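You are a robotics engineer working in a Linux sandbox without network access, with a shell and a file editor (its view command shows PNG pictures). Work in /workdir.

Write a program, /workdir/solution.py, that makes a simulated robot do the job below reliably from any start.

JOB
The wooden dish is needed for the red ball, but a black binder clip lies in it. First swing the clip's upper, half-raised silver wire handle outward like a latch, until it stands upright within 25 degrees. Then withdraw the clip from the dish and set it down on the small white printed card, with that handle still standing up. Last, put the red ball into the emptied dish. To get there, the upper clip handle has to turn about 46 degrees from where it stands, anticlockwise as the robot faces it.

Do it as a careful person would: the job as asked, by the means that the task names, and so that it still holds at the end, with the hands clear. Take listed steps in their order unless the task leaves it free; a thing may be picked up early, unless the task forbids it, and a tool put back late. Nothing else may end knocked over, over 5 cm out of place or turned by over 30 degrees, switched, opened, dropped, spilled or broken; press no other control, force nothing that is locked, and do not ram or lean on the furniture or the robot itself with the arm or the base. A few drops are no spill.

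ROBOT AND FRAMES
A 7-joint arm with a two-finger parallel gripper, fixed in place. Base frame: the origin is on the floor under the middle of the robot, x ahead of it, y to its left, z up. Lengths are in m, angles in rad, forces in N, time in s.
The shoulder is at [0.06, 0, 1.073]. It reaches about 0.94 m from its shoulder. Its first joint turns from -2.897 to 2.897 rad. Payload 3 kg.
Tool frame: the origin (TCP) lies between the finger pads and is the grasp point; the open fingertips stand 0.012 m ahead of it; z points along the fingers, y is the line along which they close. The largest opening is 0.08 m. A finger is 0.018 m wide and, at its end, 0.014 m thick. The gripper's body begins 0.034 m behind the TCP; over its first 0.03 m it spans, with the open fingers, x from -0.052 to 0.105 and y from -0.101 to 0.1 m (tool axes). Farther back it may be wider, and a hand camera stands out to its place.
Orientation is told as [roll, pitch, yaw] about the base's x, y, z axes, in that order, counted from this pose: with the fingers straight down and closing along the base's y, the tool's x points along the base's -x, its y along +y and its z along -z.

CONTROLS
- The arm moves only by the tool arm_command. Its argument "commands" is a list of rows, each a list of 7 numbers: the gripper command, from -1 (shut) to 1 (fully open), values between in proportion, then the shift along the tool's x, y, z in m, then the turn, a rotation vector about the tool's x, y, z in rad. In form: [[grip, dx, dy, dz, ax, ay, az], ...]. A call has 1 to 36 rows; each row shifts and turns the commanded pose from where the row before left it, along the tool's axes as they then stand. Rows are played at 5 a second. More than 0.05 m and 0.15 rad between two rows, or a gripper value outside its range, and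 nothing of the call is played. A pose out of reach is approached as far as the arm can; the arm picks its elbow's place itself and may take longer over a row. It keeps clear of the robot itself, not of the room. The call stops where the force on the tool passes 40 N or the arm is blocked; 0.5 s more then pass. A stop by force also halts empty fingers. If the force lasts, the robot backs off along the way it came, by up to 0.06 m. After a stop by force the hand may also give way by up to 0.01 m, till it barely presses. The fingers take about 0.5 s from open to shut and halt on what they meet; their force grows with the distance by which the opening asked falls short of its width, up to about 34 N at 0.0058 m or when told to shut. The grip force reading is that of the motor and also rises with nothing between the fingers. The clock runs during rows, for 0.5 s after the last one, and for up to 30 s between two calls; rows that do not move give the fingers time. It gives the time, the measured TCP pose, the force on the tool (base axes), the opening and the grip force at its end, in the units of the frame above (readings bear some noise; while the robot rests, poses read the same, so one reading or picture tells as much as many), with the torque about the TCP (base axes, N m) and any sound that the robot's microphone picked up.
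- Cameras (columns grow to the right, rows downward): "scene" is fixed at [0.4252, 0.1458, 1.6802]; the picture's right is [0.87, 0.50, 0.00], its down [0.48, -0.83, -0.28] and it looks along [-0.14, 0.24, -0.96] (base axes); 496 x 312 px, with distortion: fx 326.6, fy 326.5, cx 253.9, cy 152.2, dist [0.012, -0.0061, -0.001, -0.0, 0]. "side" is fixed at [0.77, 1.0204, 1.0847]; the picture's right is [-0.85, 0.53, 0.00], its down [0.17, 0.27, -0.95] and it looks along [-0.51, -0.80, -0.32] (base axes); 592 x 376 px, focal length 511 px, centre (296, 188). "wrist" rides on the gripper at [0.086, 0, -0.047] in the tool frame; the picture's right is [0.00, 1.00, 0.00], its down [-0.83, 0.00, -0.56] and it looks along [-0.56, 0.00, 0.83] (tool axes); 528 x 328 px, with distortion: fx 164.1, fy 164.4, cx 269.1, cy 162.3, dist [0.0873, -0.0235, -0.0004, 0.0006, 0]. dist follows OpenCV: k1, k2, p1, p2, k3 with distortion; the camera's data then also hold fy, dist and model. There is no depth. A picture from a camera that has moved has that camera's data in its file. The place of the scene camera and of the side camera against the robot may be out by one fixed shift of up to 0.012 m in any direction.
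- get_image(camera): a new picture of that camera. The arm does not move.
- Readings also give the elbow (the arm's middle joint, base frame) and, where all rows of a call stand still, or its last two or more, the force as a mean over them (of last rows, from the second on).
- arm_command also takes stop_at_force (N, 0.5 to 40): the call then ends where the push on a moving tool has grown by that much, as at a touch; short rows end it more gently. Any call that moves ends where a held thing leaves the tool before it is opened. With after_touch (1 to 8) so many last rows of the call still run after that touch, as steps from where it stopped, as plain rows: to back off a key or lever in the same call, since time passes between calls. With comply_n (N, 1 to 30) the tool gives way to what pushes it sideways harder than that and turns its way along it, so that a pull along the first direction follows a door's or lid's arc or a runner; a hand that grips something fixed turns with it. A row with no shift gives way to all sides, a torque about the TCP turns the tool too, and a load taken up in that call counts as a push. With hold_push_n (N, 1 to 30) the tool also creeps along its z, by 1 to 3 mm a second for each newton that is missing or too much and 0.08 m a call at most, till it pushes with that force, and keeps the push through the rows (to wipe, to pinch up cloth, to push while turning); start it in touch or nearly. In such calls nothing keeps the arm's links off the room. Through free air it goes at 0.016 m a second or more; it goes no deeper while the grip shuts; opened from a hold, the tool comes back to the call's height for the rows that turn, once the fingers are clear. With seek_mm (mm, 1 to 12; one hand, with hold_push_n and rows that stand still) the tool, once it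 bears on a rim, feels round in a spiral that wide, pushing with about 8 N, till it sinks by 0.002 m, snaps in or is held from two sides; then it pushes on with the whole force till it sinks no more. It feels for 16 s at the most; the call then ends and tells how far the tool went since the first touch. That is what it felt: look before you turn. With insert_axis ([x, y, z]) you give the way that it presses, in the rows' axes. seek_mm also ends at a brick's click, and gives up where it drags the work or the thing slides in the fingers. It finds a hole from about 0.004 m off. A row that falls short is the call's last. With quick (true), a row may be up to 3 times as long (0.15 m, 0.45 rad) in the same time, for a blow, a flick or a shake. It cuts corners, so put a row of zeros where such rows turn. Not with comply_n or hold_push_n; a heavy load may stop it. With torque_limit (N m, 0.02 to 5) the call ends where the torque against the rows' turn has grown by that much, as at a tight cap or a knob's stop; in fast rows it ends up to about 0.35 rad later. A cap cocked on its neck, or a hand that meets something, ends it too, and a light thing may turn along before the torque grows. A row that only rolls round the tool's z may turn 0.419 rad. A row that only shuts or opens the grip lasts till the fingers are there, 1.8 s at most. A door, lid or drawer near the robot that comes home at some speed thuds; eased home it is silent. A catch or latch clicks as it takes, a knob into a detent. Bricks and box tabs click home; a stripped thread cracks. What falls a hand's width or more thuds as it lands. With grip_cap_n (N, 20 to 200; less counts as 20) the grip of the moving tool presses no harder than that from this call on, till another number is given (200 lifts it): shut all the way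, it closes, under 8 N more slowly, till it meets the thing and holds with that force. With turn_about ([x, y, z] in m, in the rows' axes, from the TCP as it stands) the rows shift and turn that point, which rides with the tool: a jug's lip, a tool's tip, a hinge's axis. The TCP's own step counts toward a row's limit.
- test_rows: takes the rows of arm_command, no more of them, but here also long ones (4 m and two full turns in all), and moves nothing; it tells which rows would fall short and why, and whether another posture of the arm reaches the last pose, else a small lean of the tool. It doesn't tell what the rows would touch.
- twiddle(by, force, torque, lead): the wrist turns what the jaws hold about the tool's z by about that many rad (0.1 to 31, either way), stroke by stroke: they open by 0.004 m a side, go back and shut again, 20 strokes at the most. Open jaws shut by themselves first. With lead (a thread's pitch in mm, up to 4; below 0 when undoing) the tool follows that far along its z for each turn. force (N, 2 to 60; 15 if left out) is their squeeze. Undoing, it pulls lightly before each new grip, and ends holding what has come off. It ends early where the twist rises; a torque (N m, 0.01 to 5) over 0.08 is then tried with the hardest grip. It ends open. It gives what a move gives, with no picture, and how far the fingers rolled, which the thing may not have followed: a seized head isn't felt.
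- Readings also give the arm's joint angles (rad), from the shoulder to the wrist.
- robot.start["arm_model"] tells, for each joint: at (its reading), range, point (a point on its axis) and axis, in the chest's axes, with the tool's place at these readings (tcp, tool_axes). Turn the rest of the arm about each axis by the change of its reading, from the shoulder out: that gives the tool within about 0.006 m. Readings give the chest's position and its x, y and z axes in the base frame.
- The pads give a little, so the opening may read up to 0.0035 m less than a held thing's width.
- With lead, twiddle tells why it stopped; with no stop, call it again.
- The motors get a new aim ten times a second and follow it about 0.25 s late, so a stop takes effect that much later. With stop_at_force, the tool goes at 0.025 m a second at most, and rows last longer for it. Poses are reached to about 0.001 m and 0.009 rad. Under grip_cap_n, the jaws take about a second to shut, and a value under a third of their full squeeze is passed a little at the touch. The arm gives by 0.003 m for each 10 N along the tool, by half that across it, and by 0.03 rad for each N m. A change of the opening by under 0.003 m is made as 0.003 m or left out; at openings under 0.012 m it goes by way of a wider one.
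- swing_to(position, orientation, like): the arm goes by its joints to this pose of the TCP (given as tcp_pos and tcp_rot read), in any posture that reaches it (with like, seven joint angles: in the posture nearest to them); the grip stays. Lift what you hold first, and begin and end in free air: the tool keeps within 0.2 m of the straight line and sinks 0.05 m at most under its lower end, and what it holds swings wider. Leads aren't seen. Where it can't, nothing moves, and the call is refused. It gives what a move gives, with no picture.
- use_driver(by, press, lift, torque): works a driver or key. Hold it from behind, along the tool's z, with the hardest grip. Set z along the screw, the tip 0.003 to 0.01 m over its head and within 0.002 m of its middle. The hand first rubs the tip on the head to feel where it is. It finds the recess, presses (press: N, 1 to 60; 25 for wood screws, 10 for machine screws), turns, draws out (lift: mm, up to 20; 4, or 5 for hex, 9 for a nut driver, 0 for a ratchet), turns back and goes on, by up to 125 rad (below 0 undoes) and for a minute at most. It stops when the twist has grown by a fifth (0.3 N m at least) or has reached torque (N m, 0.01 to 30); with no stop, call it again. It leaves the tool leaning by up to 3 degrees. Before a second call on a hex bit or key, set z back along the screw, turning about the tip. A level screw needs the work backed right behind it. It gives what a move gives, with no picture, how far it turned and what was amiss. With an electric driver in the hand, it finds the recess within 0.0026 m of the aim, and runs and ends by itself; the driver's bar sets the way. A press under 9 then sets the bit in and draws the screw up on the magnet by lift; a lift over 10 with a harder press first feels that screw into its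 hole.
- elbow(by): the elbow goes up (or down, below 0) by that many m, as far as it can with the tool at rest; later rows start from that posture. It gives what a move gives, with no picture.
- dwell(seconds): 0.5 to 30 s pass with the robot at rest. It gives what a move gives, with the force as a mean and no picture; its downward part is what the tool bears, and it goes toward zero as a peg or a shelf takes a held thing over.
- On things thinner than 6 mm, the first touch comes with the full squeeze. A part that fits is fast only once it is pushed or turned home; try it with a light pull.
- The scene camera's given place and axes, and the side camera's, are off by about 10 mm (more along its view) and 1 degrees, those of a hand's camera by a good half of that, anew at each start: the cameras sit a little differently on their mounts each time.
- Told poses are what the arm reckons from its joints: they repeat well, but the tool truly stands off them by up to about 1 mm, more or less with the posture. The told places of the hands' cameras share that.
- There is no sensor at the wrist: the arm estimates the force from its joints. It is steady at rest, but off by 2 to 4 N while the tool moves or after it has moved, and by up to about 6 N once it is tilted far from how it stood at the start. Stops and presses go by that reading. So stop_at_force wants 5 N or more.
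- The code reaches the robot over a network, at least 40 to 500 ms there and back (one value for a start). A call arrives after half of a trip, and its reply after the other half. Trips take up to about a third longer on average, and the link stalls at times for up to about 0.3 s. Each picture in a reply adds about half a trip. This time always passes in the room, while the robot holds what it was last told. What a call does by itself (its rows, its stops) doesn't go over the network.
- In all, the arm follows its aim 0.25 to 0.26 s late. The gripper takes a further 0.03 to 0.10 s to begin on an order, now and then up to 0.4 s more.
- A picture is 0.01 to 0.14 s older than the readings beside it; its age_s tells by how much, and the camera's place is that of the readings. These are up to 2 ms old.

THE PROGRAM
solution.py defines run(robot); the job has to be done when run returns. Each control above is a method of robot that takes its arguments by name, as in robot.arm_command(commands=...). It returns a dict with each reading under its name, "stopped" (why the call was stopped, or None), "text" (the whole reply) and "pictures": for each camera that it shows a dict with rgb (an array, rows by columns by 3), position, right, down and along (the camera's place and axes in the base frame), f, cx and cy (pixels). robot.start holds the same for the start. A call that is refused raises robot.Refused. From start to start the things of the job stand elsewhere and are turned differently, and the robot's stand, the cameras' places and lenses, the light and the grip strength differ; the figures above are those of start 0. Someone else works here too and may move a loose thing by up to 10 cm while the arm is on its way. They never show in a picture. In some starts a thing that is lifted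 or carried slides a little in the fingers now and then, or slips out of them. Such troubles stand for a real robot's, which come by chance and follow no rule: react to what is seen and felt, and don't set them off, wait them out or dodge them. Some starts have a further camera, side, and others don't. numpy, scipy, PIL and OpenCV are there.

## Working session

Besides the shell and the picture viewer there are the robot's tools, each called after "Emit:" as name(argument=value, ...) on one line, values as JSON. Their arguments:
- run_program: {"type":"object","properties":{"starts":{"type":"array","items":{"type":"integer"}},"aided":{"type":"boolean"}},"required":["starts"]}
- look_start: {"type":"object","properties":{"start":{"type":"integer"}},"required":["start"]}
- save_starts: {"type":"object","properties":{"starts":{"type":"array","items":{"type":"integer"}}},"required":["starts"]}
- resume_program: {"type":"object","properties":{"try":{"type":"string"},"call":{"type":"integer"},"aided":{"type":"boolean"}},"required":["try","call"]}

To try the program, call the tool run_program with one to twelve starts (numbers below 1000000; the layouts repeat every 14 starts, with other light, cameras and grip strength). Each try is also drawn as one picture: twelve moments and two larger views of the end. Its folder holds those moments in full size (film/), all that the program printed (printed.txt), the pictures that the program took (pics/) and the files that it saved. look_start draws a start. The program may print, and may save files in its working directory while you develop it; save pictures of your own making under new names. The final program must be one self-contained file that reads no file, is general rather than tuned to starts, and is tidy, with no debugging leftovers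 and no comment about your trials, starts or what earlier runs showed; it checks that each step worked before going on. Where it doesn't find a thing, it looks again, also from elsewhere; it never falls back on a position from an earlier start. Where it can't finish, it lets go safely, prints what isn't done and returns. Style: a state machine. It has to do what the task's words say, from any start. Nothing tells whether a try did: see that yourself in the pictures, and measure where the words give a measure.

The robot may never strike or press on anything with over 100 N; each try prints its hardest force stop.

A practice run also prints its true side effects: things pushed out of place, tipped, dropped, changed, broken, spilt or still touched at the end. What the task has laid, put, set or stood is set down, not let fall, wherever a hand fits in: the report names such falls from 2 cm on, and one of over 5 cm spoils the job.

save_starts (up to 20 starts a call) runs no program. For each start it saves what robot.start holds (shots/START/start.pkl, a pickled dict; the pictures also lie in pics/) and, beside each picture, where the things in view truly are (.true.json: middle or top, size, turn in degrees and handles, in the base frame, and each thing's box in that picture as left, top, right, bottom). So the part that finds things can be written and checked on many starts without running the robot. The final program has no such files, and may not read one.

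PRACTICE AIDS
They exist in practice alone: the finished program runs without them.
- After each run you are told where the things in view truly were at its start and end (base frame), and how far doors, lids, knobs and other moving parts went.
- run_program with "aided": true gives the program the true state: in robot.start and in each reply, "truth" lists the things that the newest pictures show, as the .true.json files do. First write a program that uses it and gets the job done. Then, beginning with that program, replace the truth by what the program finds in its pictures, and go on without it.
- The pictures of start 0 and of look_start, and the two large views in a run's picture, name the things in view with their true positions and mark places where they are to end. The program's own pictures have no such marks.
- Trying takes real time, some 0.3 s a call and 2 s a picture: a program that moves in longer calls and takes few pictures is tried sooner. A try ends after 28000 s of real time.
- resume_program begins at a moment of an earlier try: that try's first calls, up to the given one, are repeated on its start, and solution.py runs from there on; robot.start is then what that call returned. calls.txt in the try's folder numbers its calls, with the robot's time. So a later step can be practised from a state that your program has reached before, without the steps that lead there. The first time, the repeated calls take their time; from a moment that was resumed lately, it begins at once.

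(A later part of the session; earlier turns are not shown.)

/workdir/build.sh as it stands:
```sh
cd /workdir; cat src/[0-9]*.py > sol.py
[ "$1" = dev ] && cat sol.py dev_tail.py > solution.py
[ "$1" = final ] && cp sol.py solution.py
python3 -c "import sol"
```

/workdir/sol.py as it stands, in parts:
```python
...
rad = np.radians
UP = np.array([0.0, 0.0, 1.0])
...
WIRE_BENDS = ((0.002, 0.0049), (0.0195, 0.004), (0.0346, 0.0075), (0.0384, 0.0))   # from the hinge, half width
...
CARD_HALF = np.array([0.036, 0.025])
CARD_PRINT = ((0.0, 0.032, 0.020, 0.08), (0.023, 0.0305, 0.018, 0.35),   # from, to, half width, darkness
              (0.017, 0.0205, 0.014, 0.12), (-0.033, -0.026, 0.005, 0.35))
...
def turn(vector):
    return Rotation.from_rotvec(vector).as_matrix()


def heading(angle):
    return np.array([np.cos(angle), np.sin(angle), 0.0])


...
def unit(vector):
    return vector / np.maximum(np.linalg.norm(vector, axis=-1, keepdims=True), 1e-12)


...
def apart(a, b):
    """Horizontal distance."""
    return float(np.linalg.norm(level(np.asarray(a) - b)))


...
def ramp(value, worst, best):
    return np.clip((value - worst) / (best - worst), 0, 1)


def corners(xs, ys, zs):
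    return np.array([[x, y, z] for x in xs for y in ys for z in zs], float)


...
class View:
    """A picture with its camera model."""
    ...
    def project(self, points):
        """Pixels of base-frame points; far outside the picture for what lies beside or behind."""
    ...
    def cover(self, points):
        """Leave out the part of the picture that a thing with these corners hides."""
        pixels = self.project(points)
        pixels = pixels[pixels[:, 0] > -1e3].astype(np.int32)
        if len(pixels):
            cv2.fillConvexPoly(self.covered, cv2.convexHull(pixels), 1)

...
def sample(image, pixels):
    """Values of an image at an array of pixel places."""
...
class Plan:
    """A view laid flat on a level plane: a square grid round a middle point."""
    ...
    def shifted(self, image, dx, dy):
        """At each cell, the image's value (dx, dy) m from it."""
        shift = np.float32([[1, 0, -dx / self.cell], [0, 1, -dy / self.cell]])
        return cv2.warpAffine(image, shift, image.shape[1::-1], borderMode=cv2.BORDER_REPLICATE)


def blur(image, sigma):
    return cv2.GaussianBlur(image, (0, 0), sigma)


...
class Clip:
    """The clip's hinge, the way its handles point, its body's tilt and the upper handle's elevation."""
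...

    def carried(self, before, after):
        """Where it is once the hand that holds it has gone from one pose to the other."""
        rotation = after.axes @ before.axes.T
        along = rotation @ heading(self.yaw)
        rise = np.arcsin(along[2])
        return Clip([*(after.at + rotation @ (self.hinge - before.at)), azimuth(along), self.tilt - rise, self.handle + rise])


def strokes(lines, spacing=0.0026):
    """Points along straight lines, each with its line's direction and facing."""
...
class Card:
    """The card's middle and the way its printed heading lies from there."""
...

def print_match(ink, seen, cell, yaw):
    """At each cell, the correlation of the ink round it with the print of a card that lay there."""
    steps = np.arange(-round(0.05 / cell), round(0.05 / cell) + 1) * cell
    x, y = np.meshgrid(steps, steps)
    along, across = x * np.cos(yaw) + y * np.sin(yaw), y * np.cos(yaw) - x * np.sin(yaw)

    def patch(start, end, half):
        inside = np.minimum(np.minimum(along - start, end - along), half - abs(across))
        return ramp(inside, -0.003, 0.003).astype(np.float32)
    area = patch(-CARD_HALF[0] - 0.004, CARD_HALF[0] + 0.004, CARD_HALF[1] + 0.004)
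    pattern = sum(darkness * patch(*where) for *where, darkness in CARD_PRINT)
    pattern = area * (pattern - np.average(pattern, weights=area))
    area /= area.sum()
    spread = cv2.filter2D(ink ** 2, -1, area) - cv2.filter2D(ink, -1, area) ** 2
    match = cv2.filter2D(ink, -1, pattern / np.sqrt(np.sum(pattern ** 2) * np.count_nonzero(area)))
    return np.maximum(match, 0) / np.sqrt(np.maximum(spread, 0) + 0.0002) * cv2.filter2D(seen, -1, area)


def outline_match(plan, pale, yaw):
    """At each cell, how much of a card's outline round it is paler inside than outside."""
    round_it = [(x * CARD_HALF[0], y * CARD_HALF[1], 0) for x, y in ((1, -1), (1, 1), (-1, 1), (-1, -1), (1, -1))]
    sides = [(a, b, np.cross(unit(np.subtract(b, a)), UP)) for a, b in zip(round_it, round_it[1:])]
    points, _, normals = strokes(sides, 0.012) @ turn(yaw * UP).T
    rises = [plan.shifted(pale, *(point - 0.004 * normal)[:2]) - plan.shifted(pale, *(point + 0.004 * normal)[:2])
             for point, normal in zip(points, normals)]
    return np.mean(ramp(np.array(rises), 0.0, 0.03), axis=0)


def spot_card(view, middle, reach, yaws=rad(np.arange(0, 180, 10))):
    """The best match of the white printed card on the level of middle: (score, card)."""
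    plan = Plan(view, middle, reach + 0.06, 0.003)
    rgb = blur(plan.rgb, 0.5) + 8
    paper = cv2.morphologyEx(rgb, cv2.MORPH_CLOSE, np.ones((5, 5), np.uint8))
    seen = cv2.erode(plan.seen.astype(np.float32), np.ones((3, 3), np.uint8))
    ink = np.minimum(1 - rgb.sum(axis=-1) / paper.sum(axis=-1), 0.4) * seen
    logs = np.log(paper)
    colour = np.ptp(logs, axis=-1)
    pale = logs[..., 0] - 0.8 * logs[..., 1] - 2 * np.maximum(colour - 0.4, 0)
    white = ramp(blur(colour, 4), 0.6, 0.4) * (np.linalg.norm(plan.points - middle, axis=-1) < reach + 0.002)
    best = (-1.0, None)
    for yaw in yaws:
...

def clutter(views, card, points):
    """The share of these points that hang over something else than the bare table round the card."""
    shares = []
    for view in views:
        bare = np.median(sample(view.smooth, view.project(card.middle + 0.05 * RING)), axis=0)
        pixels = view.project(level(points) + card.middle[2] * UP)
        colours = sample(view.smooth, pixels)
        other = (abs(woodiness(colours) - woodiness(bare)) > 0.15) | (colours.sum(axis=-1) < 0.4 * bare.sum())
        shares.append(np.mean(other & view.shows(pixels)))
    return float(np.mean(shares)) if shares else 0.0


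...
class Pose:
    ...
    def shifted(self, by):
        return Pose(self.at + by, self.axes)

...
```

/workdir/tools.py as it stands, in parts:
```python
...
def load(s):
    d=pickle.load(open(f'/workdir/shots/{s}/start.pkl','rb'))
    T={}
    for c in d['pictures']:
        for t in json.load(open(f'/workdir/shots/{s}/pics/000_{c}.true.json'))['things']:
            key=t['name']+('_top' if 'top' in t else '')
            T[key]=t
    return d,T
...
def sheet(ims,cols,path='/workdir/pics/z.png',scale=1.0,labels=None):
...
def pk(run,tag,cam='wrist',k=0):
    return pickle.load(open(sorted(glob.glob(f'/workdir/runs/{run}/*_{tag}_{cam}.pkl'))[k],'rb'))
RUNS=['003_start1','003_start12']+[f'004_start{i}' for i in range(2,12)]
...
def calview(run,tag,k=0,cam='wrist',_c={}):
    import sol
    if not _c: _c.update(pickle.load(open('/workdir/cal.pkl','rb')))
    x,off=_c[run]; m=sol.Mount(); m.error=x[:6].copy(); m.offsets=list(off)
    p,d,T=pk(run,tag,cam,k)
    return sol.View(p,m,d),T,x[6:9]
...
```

```bash
cd /workdir && cat runs/008_start13/log.txt | cut -c1-230 | grep -v "^  picture" | head -120
```

```text
STATE find_dish t 0.0 table None
  move 11 {} Pose([0.3428 0.5796 0.9602] yaw 64 lean [-0. -0.]) gap 0.08 F [-1.5, 1.1, -0.5] q4,7 1.81 0.033  
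     fit_rim [0.4038 0.6998 0.7663]
STATE study_dish t 3.6 table 0.7388
     choose [Pose([0.3718 0.6916 0.8388] yaw 154 lean [  5. -25.])]
  move 18 {} Pose([0.3715 0.6911 0.8384] yaw 154 lean [  5. -24.]) gap 0.08 F [-1.7, -0.4, -0.4] q4,7 1.452 -1.011  
     choose [Pose([0.394  0.6801 0.8388] yaw 64 lean [13. -7.])]
  move 17 {} Pose([0.3943 0.6794 0.8391] yaw 64 lean [13. -7.]) gap 0.08 F [-2.5, -0.1, 0.6] q4,7 1.527 0.073  
     choose [Pose([0.3888 0.6752 0.8388] yaw -16 lean [18. -9.])]
  move 14 {} Pose([0.3885 0.676  0.839 ] yaw -16 lean [18. -9.]) gap 0.08 F [-0.2, -0.5, -0.4] q4,7 1.621 1.239  
     choose [Pose([0.4274 0.6754 0.8388] yaw -26 lean [18. 19.])]
  move 7 {} Pose([0.4271 0.6746 0.8392] yaw -26 lean [18. 19.]) gap 0.08 F [-2.6, 0.6, 0.8] q4,7 1.25 1.129  
     fit_rim [0.3888 0.7003 0.7768]
     find_clip Clip([0.3831 0.7059 0.7565] yaw -45.5 tilt 0.0 handle 51.4 {'body': 0.55, 'lower': 0.59, 'upper': 0.45})
STATE swing_handle t 20.5 table 0.7495
     choose [Pose([0.3966 0.6921 0.7807] yaw -46 lean [25. 25.]), Pose([0.3954 0.6934 0.782 ] yaw -46 lean [22. 22.]), Pose([0.3941 0.6947 0.7832] yaw -46 lean [20. 19.])]
  move 1 {} Pose([0.4271 0.6744 0.839 ] yaw -26 lean [19. 19.]) gap 0.034 F [-2.7, 0.3, 0.5] q4,7 1.251 1.127  
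  move 8 {} Pose([0.4175 0.6716 0.8207] yaw -46 lean [25. 25.]) gap 0.034 F [-2.5, 0.2, 0.6] q4,7 1.309 1.302  
  move 11 {'stop_at_force': 12} Pose([0.3961 0.6921 0.7803] yaw -46 lean [25. 25.]) gap 0.034 F [-1.0, 0.6, 0.9] q4,7 1.232 1.314  
  move 1 {'grip_cap_n': 20} Pose([0.3958 0.6925 0.7806] yaw -45 lean [25. 25.]) gap 0.0162 F [-1.2, 1.4, -0.4] q4,7 1.23 1.316  
  move 12 {'stop_at_force': 18} Pose([0.3808 0.7078 0.7867] yaw -46 lean [-6. -6.]) gap 0.0162 F [-1.2, 0.6, 0.9] q4,7 0.871 1.932  
  move 1 {} Pose([0.3807 0.7079 0.7868] yaw -46 lean [-6. -6.]) gap 0.0342 F [-1.2, 0.7, 0.9] q4,7 0.871 1.932  
  move 10 {'stop_at_force': 15} Pose([0.381  0.7079 0.8267] yaw -46 lean [-6. -6.]) gap 0.0342 F [-0.1, 1.0, -0.5] q4,7 0.911 1.927  
STATE inspect_clip t 37.9 table 0.7495
     choose [Pose([0.3809 0.7058 0.8495] yaw 4 lean [ 0. -0.])]
  move 11 {} Pose([0.381  0.7061 0.8501] yaw 4 lean [-0.  0.]) gap 0.0342 F [-0.7, -0.2, 0.2] q4,7 1.049 1.023  
     choose [Pose([0.3829 0.7037 0.8495] yaw 84 lean [ 0. -0.])]
  move 13 {} Pose([0.3826 0.7035 0.849 ] yaw 85 lean [0. 0.]) gap 0.0342 F [-1.5, 0.6, 0.0] q4,7 1.08 -0.298  
     find_clip Clip([0.3831 0.7054 0.756 ] yaw -46.4 tilt 0.0 handle 95.6 {'body': 0.57, 'lower': 0.67, 'upper': 0.62})
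STATE find_card t 45.1 table 0.7495
     spot_card [0.801, Card([0.275 0.448 0.749] 160)]
     choose [Pose([0.254  0.4467 0.8589] yaw 4 lean [ 0. -0.])]
  move 13 {} Pose([0.2537 0.4472 0.8574] yaw 4 lean [ 0. -0.]) gap 0.0342 F [-1.2, 1.5, 0.3] q4,7 2.445 1.045  
     spot_card [0.7928, Card([0.242 0.448 0.749] 160)]
     choose [Pose([0.2447 0.4276 0.8589] yaw 98 lean [ 0. -0.])]
  move 15 {} Pose([0.2448 0.4277 0.8587] yaw 98 lean [0. 0.]) gap 0.0342 F [-1.0, 0.8, 1.2] q4,7 2.517 -0.529  
     spot_card [0.8107, Card([0.242 0.448 0.749] 160)]
STATE pick_clip t 55.6 table 0.7495
     choose [Pose([0.381  0.7076 0.7868] yaw -46 lean [ 0. -0.])]
  move 24 {} Pose([0.3803 0.7076 0.8363] yaw -46 lean [-0. -0.]) gap 0.0342 F [-1.9, -0.2, 0.2] q4,7 1.04 1.815  
  move 11 {'stop_at_force': 12} Pose([0.3798 0.7081 0.7876] yaw -46 lean [-0.  0.]) gap 0.0342 F [-1.1, 0.8, -0.6] q4,7 0.997 1.826  
  move 1 {'grip_cap_n': 20} Pose([0.3799 0.7081 0.7877] yaw -46 lean [-0.  0.]) gap 0.0162 F [-1.1, 0.8, -0.6] q4,7 0.997 1.826  
  move 4 {'stop_at_force': 15} Pose([0.3803 0.7075 0.8241] yaw -47 lean [-0.  0.]) gap 0.0162 F [-1.1, 1.3, 0.6] q4,7 1.033 1.826  
     held_clip Clip([0.3834 0.7045 0.7927] yaw -47.0 tilt -1.2 handle 96.8 {'body': 0.7, 'lower': 0.69, 'upper': 0.68})
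STATE carry_clip t 70.0 table 0.7495
     choose [Pose([0.2434 0.4475 0.8239] yaw -20 lean [-0. -0.]), Pose([0.2434 0.4475 0.7839] yaw -20 lean [-0. -0.])]
  move 20 {} Pose([0.2429 0.4476 0.8248] yaw -20 lean [-0.  0.]) gap 0.0162 F [-0.1, 1.6, 0.1] q4,7 2.443 1.353  
     held_clip Clip([0.2474 0.4463 0.7932] yaw -20.7 tilt 0.3 handle 95.3 {'body': 0.79, 'lower': 0.78, 'upper': 0.59})
     spot_card [0.3367, Card([0.242 0.448 0.749] 160)]
     spot_card [0.3367, Card([0.242 0.448 0.749] 160)]
STATE set_clip_down t 75.5 table 0.7495
  move 3 {'stop_at_force': 12} Pose([0.2441 0.4469 0.802 ] yaw -20 lean [-0.  0.]) gap 0.0162 F [-0.9, 1.6, -0.1] q4,7 2.431 1.316  
     held_clip Clip([0.2494 0.4452 0.7702] yaw -21.2 tilt -2.9 handle 98.5 {'body': 0.74, 'lower': 0.66, 'upper': 0.71})
  move 13 {'stop_at_force': 6} Pose([0.241  0.4484 0.7841] yaw -20 lean [-0.  0.]) gap 0.0162 F [-1.0, 1.1, 0.5] q4,7 2.419 1.3  
  move 1 {} Pose([0.2409 0.4484 0.7841] yaw -19 lean [-0.  0.]) gap 0.0342 F [-1.1, 1.2, 0.2] q4,7 2.419 1.297  
  move 10 {'stop_at_force': 15} Pose([0.2414 0.448  0.8235] yaw -19 lean [-0.  0.]) gap 0.0342 F [-2.3, 0.7, -1.0] q4,7 2.443 1.354  
STATE inspect_clip t 85.8 table 0.7495
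     choose [Pose([0.2443 0.4457 0.8495] yaw 29 lean [ 0. -0.])]
  move 10 {} Pose([0.2438 0.4456 0.8494] yaw 29 lean [-0. -0.]) gap 0.0342 F [-1.4, 1.2, -0.1] q4,7 2.459 0.599  
     choose [Pose([0.247  0.4446 0.8495] yaw 109 lean [ 0. -0.])]
  move 13 {} Pose([0.2475 0.4448 0.8493] yaw 109 lean [0. 0.]) gap 0.0342 F [-1.3, 0.9, 0.9] q4,7 2.459 -0.737  
     find_clip Clip([0.2443 0.4474 0.7524] yaw -20.5 tilt 0.0 handle 95.3 {'body': 0.67, 'lower': 0.69, 'upper': 0.69})
     spot_card [0.1844, Card([0.239 0.448 0.749] 160)]
     spot_card [0.1005, Card([0.242 0.445 0.749] -20)]
     spot_card [0.3902, Card([0.317 0.358 0.749] -50)]
     spot_card [0.3104, Card([0.35  0.481 0.749] -120)]
STATE find_ball t 92.7 table 0.7495
  move 1 {} Pose([0.2475 0.4448 0.8493] yaw 109 lean [0. 0.]) gap 0.0798 F [-1.3, 0.9, 0.9] q4,7 2.459 -0.737  
     spot_balls [[1.0, [0.604  0.2754 0.7692]], [0.281, [0.6032 0.2766 0.7692]]]
  move 27 {} Pose([0.5542 0.3736 0.9003] yaw -63 lean [-0. -0.]) gap 0.0798 F [-1.5, 1.4, 0.9] q4,7 1.934 1.496  
  move 3 {'stop_at_force': 15} Pose([0.5814 0.3202 0.8997] yaw -63 lean [-0. -0.]) gap 0.0798 F [-2.7, 2.2, -0.4] q4,7 1.965 1.396  
     spot_balls [[1.0, [0.5813 0.2739 0.7692]], [0.7425, [0.5809 0.2745 0.7692]]]
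STATE pick_ball t 104.8 table 0.7495
  move 1 {} Pose([0.5814 0.3202 0.8997] yaw -63 lean [-0. -0.]) gap 0.0598 F [-2.7, 2.2, -0.4] q4,7 1.965 1.396  
     choose [Pose([0.5813 0.2739 0.7705] yaw -66 lean [ 0. -0.])]
  move 4 {'stop_at_force': 15} Pose([0.5818 0.2741 0.8392] yaw -66 lean [0. 0.]) gap 0.0598 F [-1.7, 1.6, 0.9] q4,7 2.053 1.295  
     spot_balls [[1.0, [0.5818 0.2744 0.7692]], [0.6166, [0.5811 0.2754 0.7692]]]
  move 16 {'stop_at_force': 12} Pose([0.5815 0.2736 0.7713] yaw -66 lean [-0. -0.]) gap 0.0598 F [-1.5, 1.2, 0.1] q4,7 2.009 1.232  
  move 1 {'grip_cap_n': 20} Pose([0.5816 0.2736 0.7711] yaw -66 lean [-0. -0.]) gap 0.0319 F [-1.4, 1.0, 0.4] q4,7 2.009 1.232  
  move 4 {'stop_at_force': 15} Pose([0.5816 0.2747 0.8123] yaw -66 lean [-0. -0.]) gap 0.0319 F [-0.6, 0.7, -0.7] q4,7 2.037 1.274  
STATE carry_ball t 120.5 table 0.7495
     choose [Pose([0.3888 0.7003 0.7712] yaw 65 lean [ 0. -0.])]
  move 36 {} Pose([0.3947 0.6883 0.8154] yaw 61 lean [0. 0.]) gap 0.0319 F [-0.7, 0.8, -1.0] q4,7 1.145 0.028  
  move 2 {} Pose([0.389  0.7001 0.8125] yaw 65 lean [ 0. -0.]) gap 0.0319 F [-0.5, 0.6, -0.9] q4,7 1.07 -0.012  
     fit_rim [0.3888 0.7003 0.7768]
STATE set_ball_down t 129.9 table 0.7495
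     choose [Pose([0.3888 0.7003 0.7712] yaw 65 lean [ 0. -0.])]
  move 4 {'stop_at_force': 12} Pose([0.389  0.7001 0.7857] yaw 65 lean [ 0. -0.]) gap 0.0319 F [-1.6, 1.3, 1.5] q4,7 1.04 -0.014  
  move 11 {'stop_at_force': 6} Pose([0.3891 0.7003 0.7714] yaw 65 lean [ 0. -0.]) gap 0.0319 F [-0.9, 0.8, -0.2] q4,7 1.021 -0.007  
  move 1 {} Pose([0.3892 0.7004 0.7715] yaw 65 lean [ 0. -0.]) gap 0.0409 F [-0.8, 0.8, 0.0] q4,7 1.021 -0.007  
  move 10 {'stop_at_force': 15} Pose([0.389  0.7006 0.8105] yaw 65 lean [ 0. -0.]) gap 0.0409 F [-1.4, 1.3, -2.0] q4,7 1.063 -0.005  
STATE check_ball t 139.4 table 0.7495
     choose [Pose([0.3917 0.7066 0.8528] yaw 65 lean [-4.  2.])]
  move 4 {} Pose([0.3917 0.7064 0.8528] yaw 65 lean [-4.  2.]) gap 0.0409 F [-1.0, 0.6, -0.5] q4,7 0.834 -0.014  
     fit_rim [0.389  0.7002 0.7768]
     spot_balls [[1.0, [0.3887 0.6988 0.7692]], [0.9717, [0.3888 0.6988 0.7692]]]
STATE inspect_clip t 141.8 table 0.7495
     choose [Pose([0.2424 0.4463 0.8495] yaw 30 lean [ 0. -0.])]
  move 10 {} Pose([0.2431 0.4455 0.8503] yaw 30 lean [-0.  0.]) gap 0.0409 F [-1.7, 0.5, -0.6] q4,7 2.457 0.602  
     choose [Pose([0.2451 0.4453 0.8495] yaw 110 lean [ 0. -0.])]
  move 13 {} Pose([0.2455 0.4454 0.8494] yaw 109 lean [-0. -0.]) gap 0.0409 F [-1.9, 0.9, 1.0] q4,7 2.459 -0.71  
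     find_clip Clip([0.2444 0.4469 0.753 ] yaw -20.1 tilt 0.0 handle 95.2 {'body': 0.67, 'lower': 0.69, 'upper': 0.71})
     spot_card [0.1627, Card([0.242 0.448 0.749] 160)]
     spot_card [0.1231, Card([0.242 0.445 0.749] -20)]
     spot_card [0.3714, Card([0.317 0.358 0.749] -50)]
     spot_card [0.2901, Card([0.35  0.481 0.749] -120)]
  move 2 {} Pose([0.2454 0.4455 0.8494] yaw 109 lean [-0. -0.]) gap 0.0409 F [-1.9, 1.0, 1.1] q4,7 2.459 -0.709  
```

```bash
cd /workdir && cat t_card.py | head -60; ls runs/004_start2 | head -80 | tr '\n' ' '; python3 -c "
from tools import *
p,d,T=pk('004_start2','placed0')
for k,v in T.items(): print(k,v)
"
```

```text
from tools import *
from sol import *
import time
def rep(tag,v,T,mid,reach):
    C=np.array(T['white card']['centre']); t=time.time(); s,c=spot_card(v,mid,reach); t=time.time()-t
    px=v.project(c.middle+np.array([0.02*heading(a) for a in range(7)])); cv2.fillConvexPoly(v.covered,cv2.convexHull(v.project(c.middle+np.array([0.045*heading(a) for a in np.arange(0,6.3,.5)])).astype(np.int32)),1)
    s2,c2=spot_card(v,mid,reach)
    return '%s %.2f %s %.0f |%.2f %.1fs'%(tag,s,(1000*(c.middle-C))[:2].round(),np.degrees(wrap(c.yaw-rad(T['white card']['yaw']+90))),s2,t)
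if __name__=='__main__':
  for s in range(14):
    d,T=load(s); v=View(d['pictures']['scene']); D=np.array(T['wooden dish_top']['top']); D[2]=.75
    print(rep(s,v,T,D,0.55),rep('side',View(d['pictures']['side']),T,D,0.55))
  for run in RUNS:
    o=[]
    for tag in ('card0','card1','overcard'):
      v,T,D=calview(run,tag); o.append(rep(tag,v,T,np.array(T['white card']['centre']),0.13))
    print(*o)
01_start_scene.pkl 02_far_wrist.pkl 03_dish0_wrist.pkl 04_dish1_wrist.pkl 05_dish2_wrist.pkl 06_dish3_wrist.pkl 07_dish4_wrist.pkl 08_dish5_wrist.pkl 09_dish6_wrist.pkl 10_dish7_wrist.pkl 11_pre_wrist.pkl 12_at_wrist.pkl 13_shut_wrist.pkl 14_swung_wrist.pkl 15_chk0_wrist.pkl 16_chk1_wrist.pkl 17_card0_wrist.pkl 18_card1_wrist.pkl 19_pre2_wrist.pkl 20_held_wrist.pkl 21_lifted_wrist.pkl 22_overcard_wrist.pkl 23_down_wrist.pkl 24_placed0_wrist.pkl 25_placed1_wrist.pkl 26_ball0_wrist.pkl 27_ball_scene.pkl 28_ball1_wrist.pkl 29_ballheld_wrist.pkl 30_balllift_wrist.pkl 31_overdish_wrist.pkl 32_balldown_wrist.pkl 33_done_wrist.pkl calls.txt film film.png log.txt pics printed.txt solution.py upper clip handle {'name': 'upper clip handle', 'centre': [0.186, 0.286, 0.772], 'handles': [[0.184, 0.287, 0.791]], 'moves': 'turns', 'axis': [-0.48, -0.88, 0.0], 'pivot': [0.188, 0.284, 0.753], 'now': 89.4, 'shut_open': [0.0, 145.0]}
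binder clip {'name': 'binder clip', 'centre': [0.177, 0.29, 0.757], 'size': [0.032, 0.024, 0.013], 'yaw': -119.0, 'tilt': 0, 'foot_top_z': [0.75, 0.763]}
white card {'name': 'white card', 'centre': [0.177, 0.29, 0.75], 'size': [0.05, 0.072, 0.0], 'yaw': -100.0, 'tilt': 0, 'foot_top_z': [0.75, 0.751]}
red ball {'name': 'red ball', 'centre': [0.616, 0.17, 0.773], 'size': [0.033, 0.033, 0.033], 'yaw': -135.0, 'tilt': 0, 'foot_top_z': [0.756, 0.79]}
wooden dish_top {'name': 'wooden dish', 'top': [0.424, 0.594, 0.754], 'size': [0.056, 0.056], 'yaw': -135.0}
cardboard chute {'name': 'cardboard chute', 'centre': [0.388, 0.31, 0.792], 'size': [0.105, 0.088, 0.078], 'yaw': -135.0, 'tilt': 0, 'foot_top_z': [0.753, 0.831]}
wooden dish {'name': 'wooden dish', 'centre': [0.424, 0.594, 0.765], 'size': [0.104, 0.104, 0.029], 'yaw': -135.0, 'tilt': 0, 'foot_top_z': [0.75, 0.779]}
binder clip jaw {'name': 'binder clip jaw', 'centre': [0.177, 0.29, 0.758], 'moves': 'turns', 'axis': [-0.48, -0.88, 0.0], 'pivot': [0.167, 0.296, 0.763], 'now': -0.0, 'shut_open': [0.0, 28.0]}
lower clip handle {'name': 'lower clip handle', 'centre': [0.204, 0.276, 0.751], 'moves': 'turns', 'axis': [0.48, 0.88, 0.0], 'pivot': [0.188, 0.284, 0.751], 'now': 0.1, 'shut_open': [0.0, 176.0]}
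duct tape roll {'name': 'duct tape roll', 'centre': [0.487, 0.229, 0.777], 'size': [0.096, 0.096, 0.048], 'yaw': -135.0, 'tilt': 0, 'foot_top_z': [0.753, 0.801]}
cardboard sheet {'name': 'cardboard sheet', 'centre': [0.534, 0.276, 0.751], 'size': [0.337, 0.306, 0.003], 'yaw': -137.0, 'tilt': 0, 'foot_top_z': [0.75, 0.753]}
computer mouse {'name': 'computer mouse', 'centre': [0.308, 0.152, 0.766], 'size': [0.056, 0.1, 0.033], 'yaw': -143.0, 'tilt': 0, 'foot_top_z': [0.75, 0.783]}
left mouse button {'name': 'left mouse button', 'centre': [0.333, 0.141, 0.774], 'moves': 'slides', 'axis': [0.0, 0.0, -1.0], 'now': -0.0, 'shut_open': [0.0, 0.001]}
right mouse button {'name': 'right mouse button', 'centre': [0.312, 0.125, 0.774], 'moves': 'slides', 'axis': [0.0, 0.0, -1.0], 'now': -0.0, 'shut_open': [0.0, 0.001]}
white power cable {'name': 'white power cable', 'centre': [0.699, 0.473, 0.753], 'corners': [[0.738, 0.357, 0.763], [0.901, 0.4, 0.761], [0.606, 0.566, 0.752], [0.572, 0.504, 0.752]], 'top_z': 0.763}
three-pin coupler {'name': 'three-pin coupler', 'centre': [0.725, 0.351, 0.751], 'size': [0.013, 0.008, 0.003], 'yaw': -95.0, 'tilt': 0, 'foot_top_z': [0.75, 0.753]}
three-pin plug {'name': 'three-pin plug', 'centre': [0.723, 0.339, 0.751], 'size': [0.008, 0.003, 0.02], 'yaw': -5.0, 'tilt': 90, 'foot_top_z': [0.75, 0.753]}
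white power plug {'name': 'white power plug', 'centre': [0.741, 0.339, 0.763], 'size': [0.013, 0.013, 0.038], 'yaw': -170.0, 'tilt': 90, 'foot_top_z': [0.753, 0.772]}
marker pen {'name': 'marker pen', 'centre': [0.82, 0.594, 0.759], 'size': [0.135, 0.02, 0.018], 'yaw': -65.0, 'tilt': 0, 'foot_top_z': [0.75, 0.768]}
cross screwdriver {'name': 'cross screwdriver', 'centre': [0.803, 0.781, 0.765], 'size': [0.204, 0.034, 0.031], 'yaw': -132.0, 'tilt': 0, 'foot_top_z': [0.75, 0.781], 'handles': [[0.84, 0.823, 0.765]]}
controller board {'name': 'controller board', 'centre': [0.765, 0.302, 0.768], 'size': [0.073, 0.074, 0.036], 'yaw': -80.0, 'tilt': 0, 'foot_top_z': [0.75, 0.786]}
brown ball seat {'name': 'brown ball seat', 'centre': [0.616, 0.17, 0.755], 'size': [0.023, 0.023, 0.004], 'yaw': -93.0, 'tilt': 0, 'foot_top_z': [0.753, 0.757]}
mouse receiver plug {'name': 'mouse receiver plug', 'centre': [0.513, 0.018, 0.767], 'size': [0.014, 0.007, 0.02], 'yaw': -67.0, 'tilt': 90, 'foot_top_z': [0.764, 0.77]}
mouse wheel {'name': 'mouse wheel', 'centre': [0.324, 0.132, 0.773], 'moves': 'turns', 'axis': [-0.79, -0.61, 0.0], 'pivot': [0.324, 0.132, 0.773], 'now': 0.0, 'shut_open': [0.0, 360.0]}
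```

```bash
cd /workdir && python3 - <<'EOF'
import re
p='src/40_card.py'; s=open(p).read()
a=s.index('def print_match'); b=s.index('def clutter')
new='''def print_match(ink, seen, cell, yaw):
    """At each cell, the correlation of the ink in sight round it with the print of a card that lay there."""
    steps = np.arange(-round(0.05 / cell), round(0.05 / cell) + 1) * cell
    x, y = np.meshgrid(steps, steps)
    along, across = x * np.cos(yaw) + y * np.sin(yaw), y * np.cos(yaw) - x * np.sin(yaw)

    def patch(start, end, half):
        inside = np.minimum(np.minimum(along - start, end - along), half - abs(across))
        return ramp(inside, -0.003, 0.003).astype(np.float32)
    area = patch(-CARD_HALF[0] - 0.004, CARD_HALF[0] + 0.004, CARD_HALF[1] + 0.004)
    area /= area.sum()
    pattern = sum(darkness * patch(*where) for *where, darkness in CARD_PRINT)
    share = np.maximum(cv2.filter2D(seen, -1, area), 0.05)

    def mean(ink_power, pattern_power):
        return cv2.filter2D(seen * ink ** ink_power, -1, area * pattern ** pattern_power) / share
    ink_mean, pattern_mean = mean(1, 0), mean(0, 1)
    spreads = (abs(mean(2, 0) - ink_mean ** 2) + 0.0002) * (abs(mean(0, 2) - pattern_mean ** 2) + 0.0002)
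    return np.maximum(mean(1, 1) - ink_mean * pattern_mean, 0) / np.sqrt(spreads) * ramp(share, 0.1, 0.7)


def outline_match(plan, pale, seen, yaw):
    """At each cell, how much of a card's outline in sight round it is paler inside than outside."""
    round_it = [(x * CARD_HALF[0], y * CARD_HALF[1], 0) for x, y in ((1, -1), (1, 1), (-1, 1), (-1, -1), (1, -1))]
    sides = [(a, b, np.cross(unit(np.subtract(b, a)), UP)) for a, b in zip(round_it, round_it[1:])]
    points, _, normals = strokes(sides, 0.012) @ turn(yaw * UP).T
    rises, shown = [], []
    for point, normal in zip(points, normals):
        inside, outside = (plan.shifted(pale, *(point + way * normal)[:2]) for way in (-0.004, 0.004))
        shown.append(plan.shifted(seen, *point[:2]))
        rises.append(ramp(inside - outside, 0.0, 0.03) * shown[-1])
    return np.mean(rises, axis=0) / np.maximum(np.mean(shown, axis=0), 0.6)


def spot_card(view, middle, reach, yaws=rad(np.arange(0, 180, 10))):
    """The best match of the white printed card on the level of middle: (score, card)."""
    plan = Plan(view, middle, reach + 0.06, 0.003)
    rgb = blur(plan.rgb, 0.5) + 8
    paper = cv2.morphologyEx(rgb, cv2.MORPH_CLOSE, np.ones((5, 5), np.uint8))
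    seen = cv2.erode(plan.seen.astype(np.float32), np.ones((3, 3), np.uint8))
    ink = np.minimum(1 - rgb.sum(axis=-1) / paper.sum(axis=-1), 0.4)
    logs = np.log(paper)
    colour = np.ptp(logs, axis=-1)
    pale = logs[..., 0] - 0.8 * logs[..., 1] - 2 * np.maximum(colour - 0.4, 0)
    white = ramp(blur(colour * seen, 4) / (blur(seen, 4) + 1e-3), 0.6, 0.4)
    white *= np.linalg.norm(plan.points - middle, axis=-1) < reach + 0.002
    best = (-1.0, None)
    for yaw in yaws:
        outline = white * (0.3 + 0.7 * outline_match(plan, pale, seen, yaw))
        for way in (yaw, yaw - np.pi):
            score = outline * print_match(ink, seen, plan.cell, way)
            index = np.unravel_index(np.argmax(score), score.shape)
            if score[index] > best[0]:
                best = float(score[index]), Card(plan.points[index], way)
    return best


'''
open(p,'w').write(s[:a]+new+s[b:])
p='src/30_clip.py'; s=open(p).read()
s=s.replace('''    def carried(self''','''    def cover_in(self, view):
        """Leave the clip and its handles out of a view."""
        view.cover(self.outline)
        wire = corners((0, WIRE_BENDS[-1][0]), (-0.007, 0.007), (0,))
        for elevation, height in ((0.0, -0.002), (self.handle, 0.0)):
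            view.cover(self.hinge + height * UP + wire @ Rotation.from_euler("ZY", [self.yaw, -elevation]).as_matrix().T)

    def carried(self''')
open(p,'w').write(s)
EOF
sh build.sh
cat > t_card2.py <<'EOF'
from tools import *
from sol import *
import sys
def clip_of(T):
    u=T['upper clip handle']; return Clip([*u['pivot'],rad(T['binder clip']['yaw']+90),0,rad(u['now']+6)])
ims=[]
for run in RUNS:
    o=[]
    for tag in ('overcard','down','placed0','placed1'):
        v,T,D=calview(run,tag)
        if 'white card' not in T or 'upper clip handle' not in T or 'binder clip' not in T: o.append(tag+' -'); continue
        C=np.array(T['white card']['centre']); cl=clip_of(T)
        if sys.argv[1]=='all': cl.cover_in(v)
        else: v.cover(cl.outline)
        y=rad(T['white card']['yaw']+90)
        here=spot_card(v,C,0.003,[y])[0]
        s,c=spot_card(v,C,0.13)
        null=max(spot_card(v,C+0.02*heading(a),0.003,[y])[0] for a in range(6))
        im=v.rgb.copy(); im[v.covered>0]*=0.6; ims.append(im.astype(np.uint8))
        v.cover(C+np.array([0.045*heading(a) for a in np.arange(0,6.3,.5)]))
        s2,c2=spot_card(v,C,0.13)
        o.append('%s h%.2f n%.2f g%.2f(%2.0f) f%.2f'%(tag[:4],here,null,s,1000*apart(c.middle,C),s2))
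    print(run[4:],' | '.join(o))
sheet(ims[:12],4,scale=.75)
EOF
python3 t_card2.py all; python3 t_card2.py body
```

```text
start1 over h0.57 n0.15 g0.56( 0) f0.48 | down h0.30 n0.14 g0.48(79) f0.48 | plac h0.60 n0.15 g0.61( 0) f0.49 | plac h0.38 n0.11 g0.39(123) f0.44
start12 over h0.75 n0.15 g0.79( 3) f0.36 | down h0.22 n0.06 g0.37(92) f0.38 | plac h0.39 n0.12 g0.47(99) f0.47 | plac h0.41 n0.12 g0.43( 0) f0.41
start2 over h0.58 n0.13 g0.58( 0) f0.32 | down h0.25 n0.05 g0.38(41) f0.33 | plac h0.42 n0.06 g0.42( 0) f0.34 | plac h0.42 n0.08 g0.42( 0) f0.34
start3 over h0.79 n0.28 g0.79( 0) f0.15 | down h0.46 n0.17 g0.46( 4) f0.26 | plac h0.59 n0.22 g0.57( 0) f0.25 | plac h0.45 n0.21 g0.46( 4) f0.26
start4 over h0.81 n0.15 g0.80( 0) f0.37 | down h0.45 n0.16 g0.45( 3) f0.32 | plac h0.62 n0.19 g0.60( 0) f0.35 | plac h0.44 n0.14 g0.41( 0) f0.29
start5 over h0.74 n0.22 g0.73( 0) f0.27 | down h0.32 n0.12 g0.31(51) f0.25 | plac h0.53 n0.20 g0.52( 0) f0.26 | plac h0.31 n0.10 g0.29( 6) f0.28
start6 over h0.73 n0.18 g0.73( 0) f0.44 | down h0.31 n0.20 g0.34(70) f0.37 | plac h0.47 n0.13 g0.48( 0) f0.38 | plac h0.41 n0.12 g0.40( 0) f0.38
start7 over h0.83 n0.22 g0.83( 0) f0.28 | down h0.36 n0.15 g0.48(54) f0.38 | plac h0.52 n0.18 g0.52( 0) f0.34 | plac h0.48 n0.16 g0.48( 0) f0.46
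start8 over h0.85 n0.16 g0.84( 0) f0.27 | down h0.44 n0.15 g0.43( 0) f0.26 | plac h0.64 n0.19 g0.63( 0) f0.19 | plac h0.44 n0.11 g0.42( 0) f0.28
start9 over h0.78 n0.22 g0.75( 0) f0.43 | down h0.43 n0.12 g0.42(31) f0.41 | plac h0.53 n0.15 g0.52( 0) f0.37 | plac h0.43 n0.26 g0.44( 6) f0.36
start10 over h0.81 n0.20 g0.81( 0) f0.37 | down h0.46 n0.17 g0.45( 3) f0.38 | plac h0.52 n0.22 g0.52( 0) f0.38 | plac h0.51 n0.20 g0.52( 0) f0.26
start11 over h0.63 n0.19 g0.59( 0) f0.45 | down h0.24 n0.08 g0.53(105) f0.53 | plac h0.45 n0.09 g0.46(129) f0.46 | plac h0.47 n0.06 g0.42( 0) f0.30
start1 over h0.57 n0.15 g0.56( 0) f0.48 | down h0.30 n0.14 g0.48(79) f0.48 | plac h0.59 n0.15 g0.61( 0) f0.49 | plac h0.37 n0.10 g0.39(123) f0.44
start12 over h0.75 n0.15 g0.79( 3) f0.36 | down h0.22 n0.06 g0.37(92) f0.38 | plac h0.46 n0.26 g0.47(99) f0.47 | plac h0.44 n0.21 g0.46( 0) f0.41
start2 over h0.58 n0.13 g0.58( 0) f0.32 | down h0.24 n0.10 g0.38(41) f0.33 | plac h0.52 n0.11 g0.52( 0) f0.34 | plac h0.57 n0.13 g0.57( 0) f0.34
start3 over h0.79 n0.28 g0.79( 0) f0.15 | down h0.46 n0.17 g0.46( 4) f0.26 | plac h0.60 n0.22 g0.58( 0) f0.25 | plac h0.48 n0.21 g0.47( 4) f0.26
start4 over h0.81 n0.15 g0.80( 0) f0.37 | down h0.45 n0.16 g0.45( 3) f0.32 | plac h0.62 n0.19 g0.60( 0) f0.35 | plac h0.39 n0.14 g0.36( 0) f0.29
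start5 over h0.74 n0.22 g0.73( 0) f0.27 | down h0.32 n0.12 g0.31(51) f0.25 | plac h0.53 n0.20 g0.52( 0) f0.26 | plac h0.31 n0.09 g0.28(127) f0.28
start6 over h0.73 n0.18 g0.73( 0) f0.44 | down h0.29 n0.20 g0.34(70) f0.37 | plac h0.48 n0.16 g0.49( 0) f0.38 | plac h0.48 n0.24 g0.49( 0) f0.36
start7 over h0.83 n0.22 g0.83( 0) f0.28 | down h0.36 n0.14 g0.48(54) f0.38 | plac h0.59 n0.16 g0.59( 0) f0.34 | plac h0.55 n0.22 g0.55( 0) f0.46
start8 over h0.85 n0.16 g0.84( 0) f0.27 | down h0.44 n0.15 g0.43( 0) f0.26 | plac h0.63 n0.19 g0.62( 0) f0.19 | plac h0.44 n0.10 g0.42( 0) f0.28
start9 over h0.78 n0.22 g0.75( 0) f0.43 | down h0.43 n0.12 g0.42(31) f0.41 | plac h0.54 n0.15 g0.52( 0) f0.37 | plac h0.45 n0.26 g0.45( 0) f0.36
start10 over h0.81 n0.20 g0.81( 0) f0.37 | down h0.46 n0.16 g0.45( 3) f0.38 | plac h0.55 n0.25 g0.55( 0) f0.38 | plac h0.57 n0.17 g0.57( 0) f0.26
start11 over h0.63 n0.19 g0.59( 0) f0.45 | down h0.21 n0.08 g0.53(105) f0.53 | plac h0.53 n0.20 g0.50( 0) f0.46 | plac h0.57 n0.19 g0.51( 0) f0.30
```

```bash
cd /workdir && python3 - <<'EOF'
p='src/30_clip.py'; s=open(p).read()
a=s.index('    def cover_in'); b=s.index('    def carried')
open(p,'w').write(s[:a]+s[b:])
EOF
sh build.sh; python3 t_card.py
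```

```text
0 0.86 [-8.  1.] -1 |0.47 2.4s side 0.82 [10. 31.] -1 |0.46 2.4s
1 0.87 [-19.   8.] 2 |0.45 2.3s side 0.79 [-13.   8.] 2 |0.48 2.1s
2 0.85 [ 4. 16.] 0 |0.44 2.1s side 0.84 [-8.  7.] 0 |0.52 1.9s
3 0.85 [ 21. -15.] 2 |0.42 1.9s side 0.86 [18. 15.] 2 |0.50 1.9s
4 0.86 [-15.  -9.] -2 |0.47 2.0s side 0.81 [27. 18.] -2 |0.46 2.0s
5 0.82 [ 22. -22.] 3 |0.40 2.1s side 0.86 [13. 14.] 3 |0.51 2.0s
6 0.88 [15. -0.] 1 |0.47 2.1s side 0.85 [15.  3.] 1 |0.46 2.1s
7 0.86 [10.  2.] 0 |0.49 2.1s side 0.89 [-14.  -4.] 0 |0.47 2.0s
8 0.87 [13.  2.] -2 |0.46 2.1s side 0.86 [1. 2.] -2 |0.49 1.9s
9 0.83 [-5. 14.] -4 |0.47 2.1s side 0.76 [-5. 11.] -4 |0.53 2.0s
10 0.88 [ 2. 21.] 1 |0.43 2.0s side 0.86 [ 5. 15.] 1 |0.48 2.1s
11 0.83 [-16.   2.] -4 |0.46 2.0s side 0.78 [-1.  5.] 6 |0.50 2.0s
12 0.83 [  9. -12.] 3 |0.40 1.9s side 0.88 [12.  3.] 3 |0.45 2.0s
13 0.85 [34. -0.] 0 |0.46 1.7s side 0.86 [ 4. -0.] 0 |0.45 1.9s
card0 0.59 [0. 3.] 2 |0.40 0.3s card1 0.52 [0. 0.] 2 |0.39 0.3s overcard 0.48 [-81.  36.] 22 |0.36 0.3s
card0 0.83 [0. 3.] 3 |0.31 0.3s card1 0.84 [0. 0.] 3 |0.38 0.3s overcard 0.42 [0. 3.] 3 |0.36 0.3s
card0 0.78 [0. 0.] 0 |0.33 0.3s card1 0.86 [0. 0.] 0 |0.39 0.3s overcard 0.54 [0. 0.] 0 |0.32 0.3s
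card0 0.75 [0. 0.] 2 |0.31 0.3s card1 0.82 [0. 0.] 2 |0.29 0.3s overcard 0.41 [0. 0.] 2 |0.23 0.3s
card0 0.74 [0. 0.] -2 |0.31 0.3s card1 0.78 [0. 0.] -2 |0.35 0.3s overcard 0.53 [-3.  3.] -2 |0.37 0.3s
card0 0.75 [0. 0.] 3 |0.25 0.3s card1 0.75 [0. 0.] 3 |0.28 0.3s overcard 0.40 [-3.  0.] -7 |0.29 0.3s
card0 0.71 [0. 0.] 1 |0.33 0.3s card1 0.74 [0. 0.] 1 |0.39 0.3s overcard 0.42 [0. 3.] 1 |0.44 0.3s
card0 0.73 [0. 3.] 0 |0.35 0.3s card1 0.84 [0. 0.] 0 |0.31 0.3s overcard 0.44 [0. 3.] 0 |0.26 0.3s
card0 0.72 [0. 0.] -2 |0.29 0.3s card1 0.82 [0. 0.] -2 |0.23 0.3s overcard 0.53 [0. 0.] -2 |0.27 0.3s
card0 0.69 [0. 0.] -4 |0.34 0.3s card1 0.71 [-3.  0.] 6 |0.46 0.3s overcard 0.56 [-3.  0.] -4 |0.43 0.3s
card0 0.86 [0. 0.] 1 |0.31 0.3s card1 0.85 [0. 0.] 1 |0.37 0.3s overcard 0.42 [0. 3.] -169 |0.37 0.3s
card0 0.69 [0. 0.] 6 |0.38 0.3s card1 0.68 [3. 0.] -4 |0.34 0.3s overcard 0.45 [ -3. 120.] -44 |0.41 0.3s
```

```bash
cd /workdir && cat > t.py <<'EOF'
from tools import *
from sol import *
ims=[]
for run in ('003_start1','004_start11','004_start2'):
  for tag in ('card0','card1'):
    v,T,D=calview(run,tag); C=np.array(T['white card']['centre'])
    pl=Plan(v,C,0.075,0.0005); ims.append(np.clip(pl.rgb,0,255).astype(np.uint8))
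sheet(ims,3)
EOF
python3 t.py
```

```text
(no output)
```

View /workdir/pics/z.png

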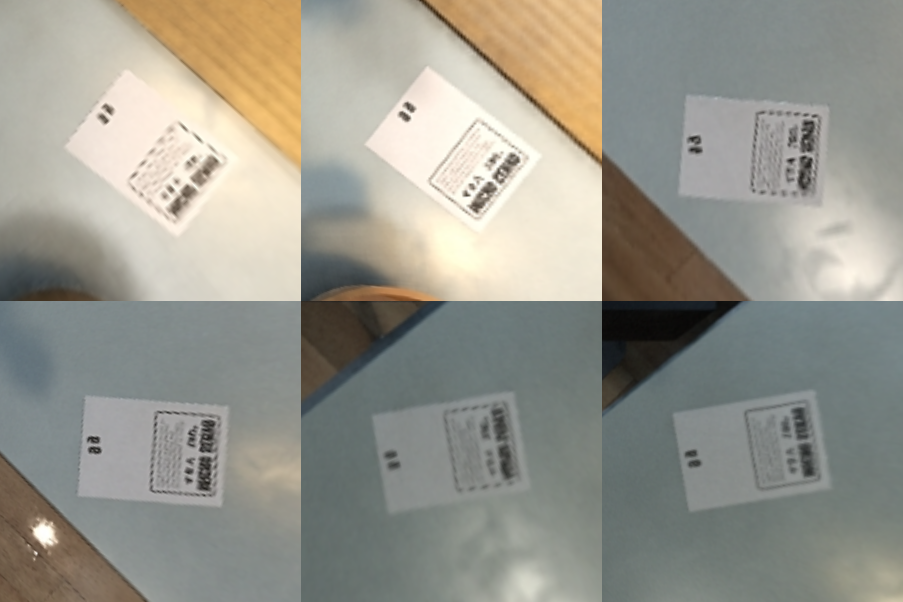

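```bash
cd /workdir && cat > t_card3.py <<'EOF'
from tools import *
import sol
from sol import *
def parts(view, middle, reach, yaws=rad(np.arange(0,180,10))):
    plan = Plan(view, middle, reach + 0.06, 0.003)
    rgb = blur(plan.rgb, 0.5) + 8
    paper = cv2.morphologyEx(rgb, cv2.MORPH_CLOSE, np.ones((5, 5), np.uint8))
    seen = cv2.erode(plan.seen.astype(np.float32), np.ones((3, 3), np.uint8))
    ink = np.minimum(1 - rgb.sum(axis=-1) / paper.sum(axis=-1), 0.4)
    logs = np.log(paper); colour = np.ptp(logs, axis=-1)
    pale = logs[..., 0] - 0.8 * logs[..., 1] - 2 * np.maximum(colour - 0.4, 0)
    white = ramp(blur(colour * seen, 4) / (blur(seen, 4) + 1e-3), 0.6, 0.4)
    white *= np.linalg.norm(plan.points - middle, axis=-1) < reach + 0.002
    P=[];O=[]
    for yaw in yaws:
        o=outline_match(plan,pale,seen,yaw)
        for way in (yaw,yaw-np.pi): P.append(print_match(ink,seen,plan.cell,way)); O.append(o)
    return np.array(P),np.array(O),white,plan.points
F={'old':lambda P,O:P*(.3+.7*O),'a':lambda P,O:P*(.5+.5*O),'b':lambda P,O:P*(.3+.7*np.minimum(O/.7,1)),'c':lambda P,O:P*(.6+.4*O),'d':lambda P,O:P*(.4+.6*np.minimum(O/.8,1)),'p':lambda P,O:P}
res={}
def go(kind,v,C,mid,reach,r):
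    P,O,W,pts=parts(v,mid,reach); d=np.linalg.norm(pts-C,axis=-1)
    for k,f in F.items():
        S=(f(P,O)*W).max(axis=0); res.setdefault((kind,k),[]).append((S[d<r].max(),S[d>r+0.02].max()))
for s in range(14):
    d,T=load(s); D=np.array(T['wooden dish_top']['top']); D[2]=.75
    for c in ('scene','side'): go('fixed',View(d['pictures'][c]),np.array(T['white card']['centre']),D,.55,.04)
for run in RUNS:
    for tag in ('card0','card1'):
        v,T,D=calview(run,tag); C=np.array(T['white card']['centre']); go('wrist',v,C,C,.13,.006)
    v,T,D=calview(run,'overcard'); C=np.array(T['white card']['centre'])
    u=T['upper clip handle']; v.cover(Clip([*u['pivot'],rad(T['binder clip']['yaw']+90),0,rad(u['now']+6)]).outline); go('hover',v,C,C,.13,.006)
for k,r in res.items():
    r=np.array(r); print(k,np.sort(r[:,0])[:5],np.sort(r[:,1])[-4:],'min gap',(r[:,0]-r[:,1]).min().round(2))
EOF
python3 t_card3.py
```

```text
('fixed', 'old') [0.76 0.78 0.79 0.81 0.82] [0.5  0.51 0.52 0.53] min gap 0.23
('fixed', 'a') [0.77 0.78 0.8  0.81 0.82] [0.55 0.56 0.57 0.57] min gap 0.19
('fixed', 'b') [0.77 0.78 0.81 0.82 0.82] [0.63 0.63 0.65 0.67] min gap 0.1
('fixed', 'c') [0.77 0.78 0.81 0.81 0.82] [0.58 0.59 0.59 0.6 ] min gap 0.17
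('fixed', 'd') [0.77 0.78 0.81 0.82 0.82] [0.59 0.59 0.61 0.62] min gap 0.15
('fixed', 'p') [0.77 0.78 0.81 0.82 0.82] [0.78 0.78 0.79 0.81] min gap 0.02
('wrist', 'old') [0.52 0.59 0.68 0.69 0.69] [0.44 0.46 0.47 0.47] min gap 0.16
('wrist', 'a') [0.61 0.66 0.7  0.72 0.73] [0.51 0.51 0.54 0.54] min gap 0.16
('wrist', 'b') [0.63 0.74 0.75 0.79 0.8 ] [0.53 0.57 0.58 0.59] min gap 0.16
('wrist', 'c') [0.65 0.69 0.71 0.74 0.75] [0.56 0.56 0.58 0.58] min gap 0.13
('wrist', 'd') [0.62 0.7  0.75 0.79 0.8 ] [0.52 0.54 0.56 0.56] min gap 0.19
('wrist', 'p') [0.75 0.79 0.8  0.81 0.81] [0.76 0.76 0.76 0.76] min gap 0.03
('hover', 'old') [0.56 0.58 0.59 0.73 0.73] [0.41 0.43 0.45 0.48] min gap 0.08
('hover', 'a') [0.58 0.59 0.62 0.73 0.73] [0.5  0.5  0.51 0.55] min gap 0.07
('hover', 'b') [0.59 0.59 0.7  0.74 0.74] [0.5  0.54 0.56 0.59] min gap 0.04
('hover', 'c') [0.58 0.59 0.65 0.73 0.74] [0.53 0.54 0.55 0.58] min gap 0.06
('hover', 'd') [0.59 0.59 0.66 0.74 0.74] [0.5  0.51 0.53 0.57] min gap 0.06
('hover', 'p') [0.59 0.59 0.74 0.74 0.77] [0.73 0.74 0.74 0.76] min gap -0.17
```

```bash
cd /workdir && cat > t.py <<'EOF'
from tools import *
from sol import *
acc=[]
for run in RUNS:
  for tag in ('card0','card1'):
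    v,T,D=calview(run,tag); C=np.array(T['white card']['centre']); y=rad(T['white card']['yaw']+90)
    st=np.arange(-45,46)*0.001; a,b=np.meshgrid(st,st)
    P=C+a[...,None]*heading(y)+b[...,None]*heading(y+np.pi/2)
    g=sample(v.rgb,v.project(P)).sum(-1); acc.append(1-g/np.percentile(g[25:65,15:75],90))
m=np.mean(acc,0); 
np.set_printoptions(linewidth=250)
print((100*blur(m.astype(np.float32),.7)[19:72:2,7:84:2]).round().astype(int))
sheet([np.clip(255*(1-1.5*m),0,255).astype(np.uint8)],1,scale=6)
EOF
python3 t.py
```

```text
[[20 17 13 ... 11 12 13]
 [20 13  4 ...  3  7 13]
 [20 13  3 ...  1  6 12]
 ...
 [16 10  2 ...  1  6 12]
 [16 12  6 ...  4  8 12]
 [17 16 15 ... 12 12 13]]
```

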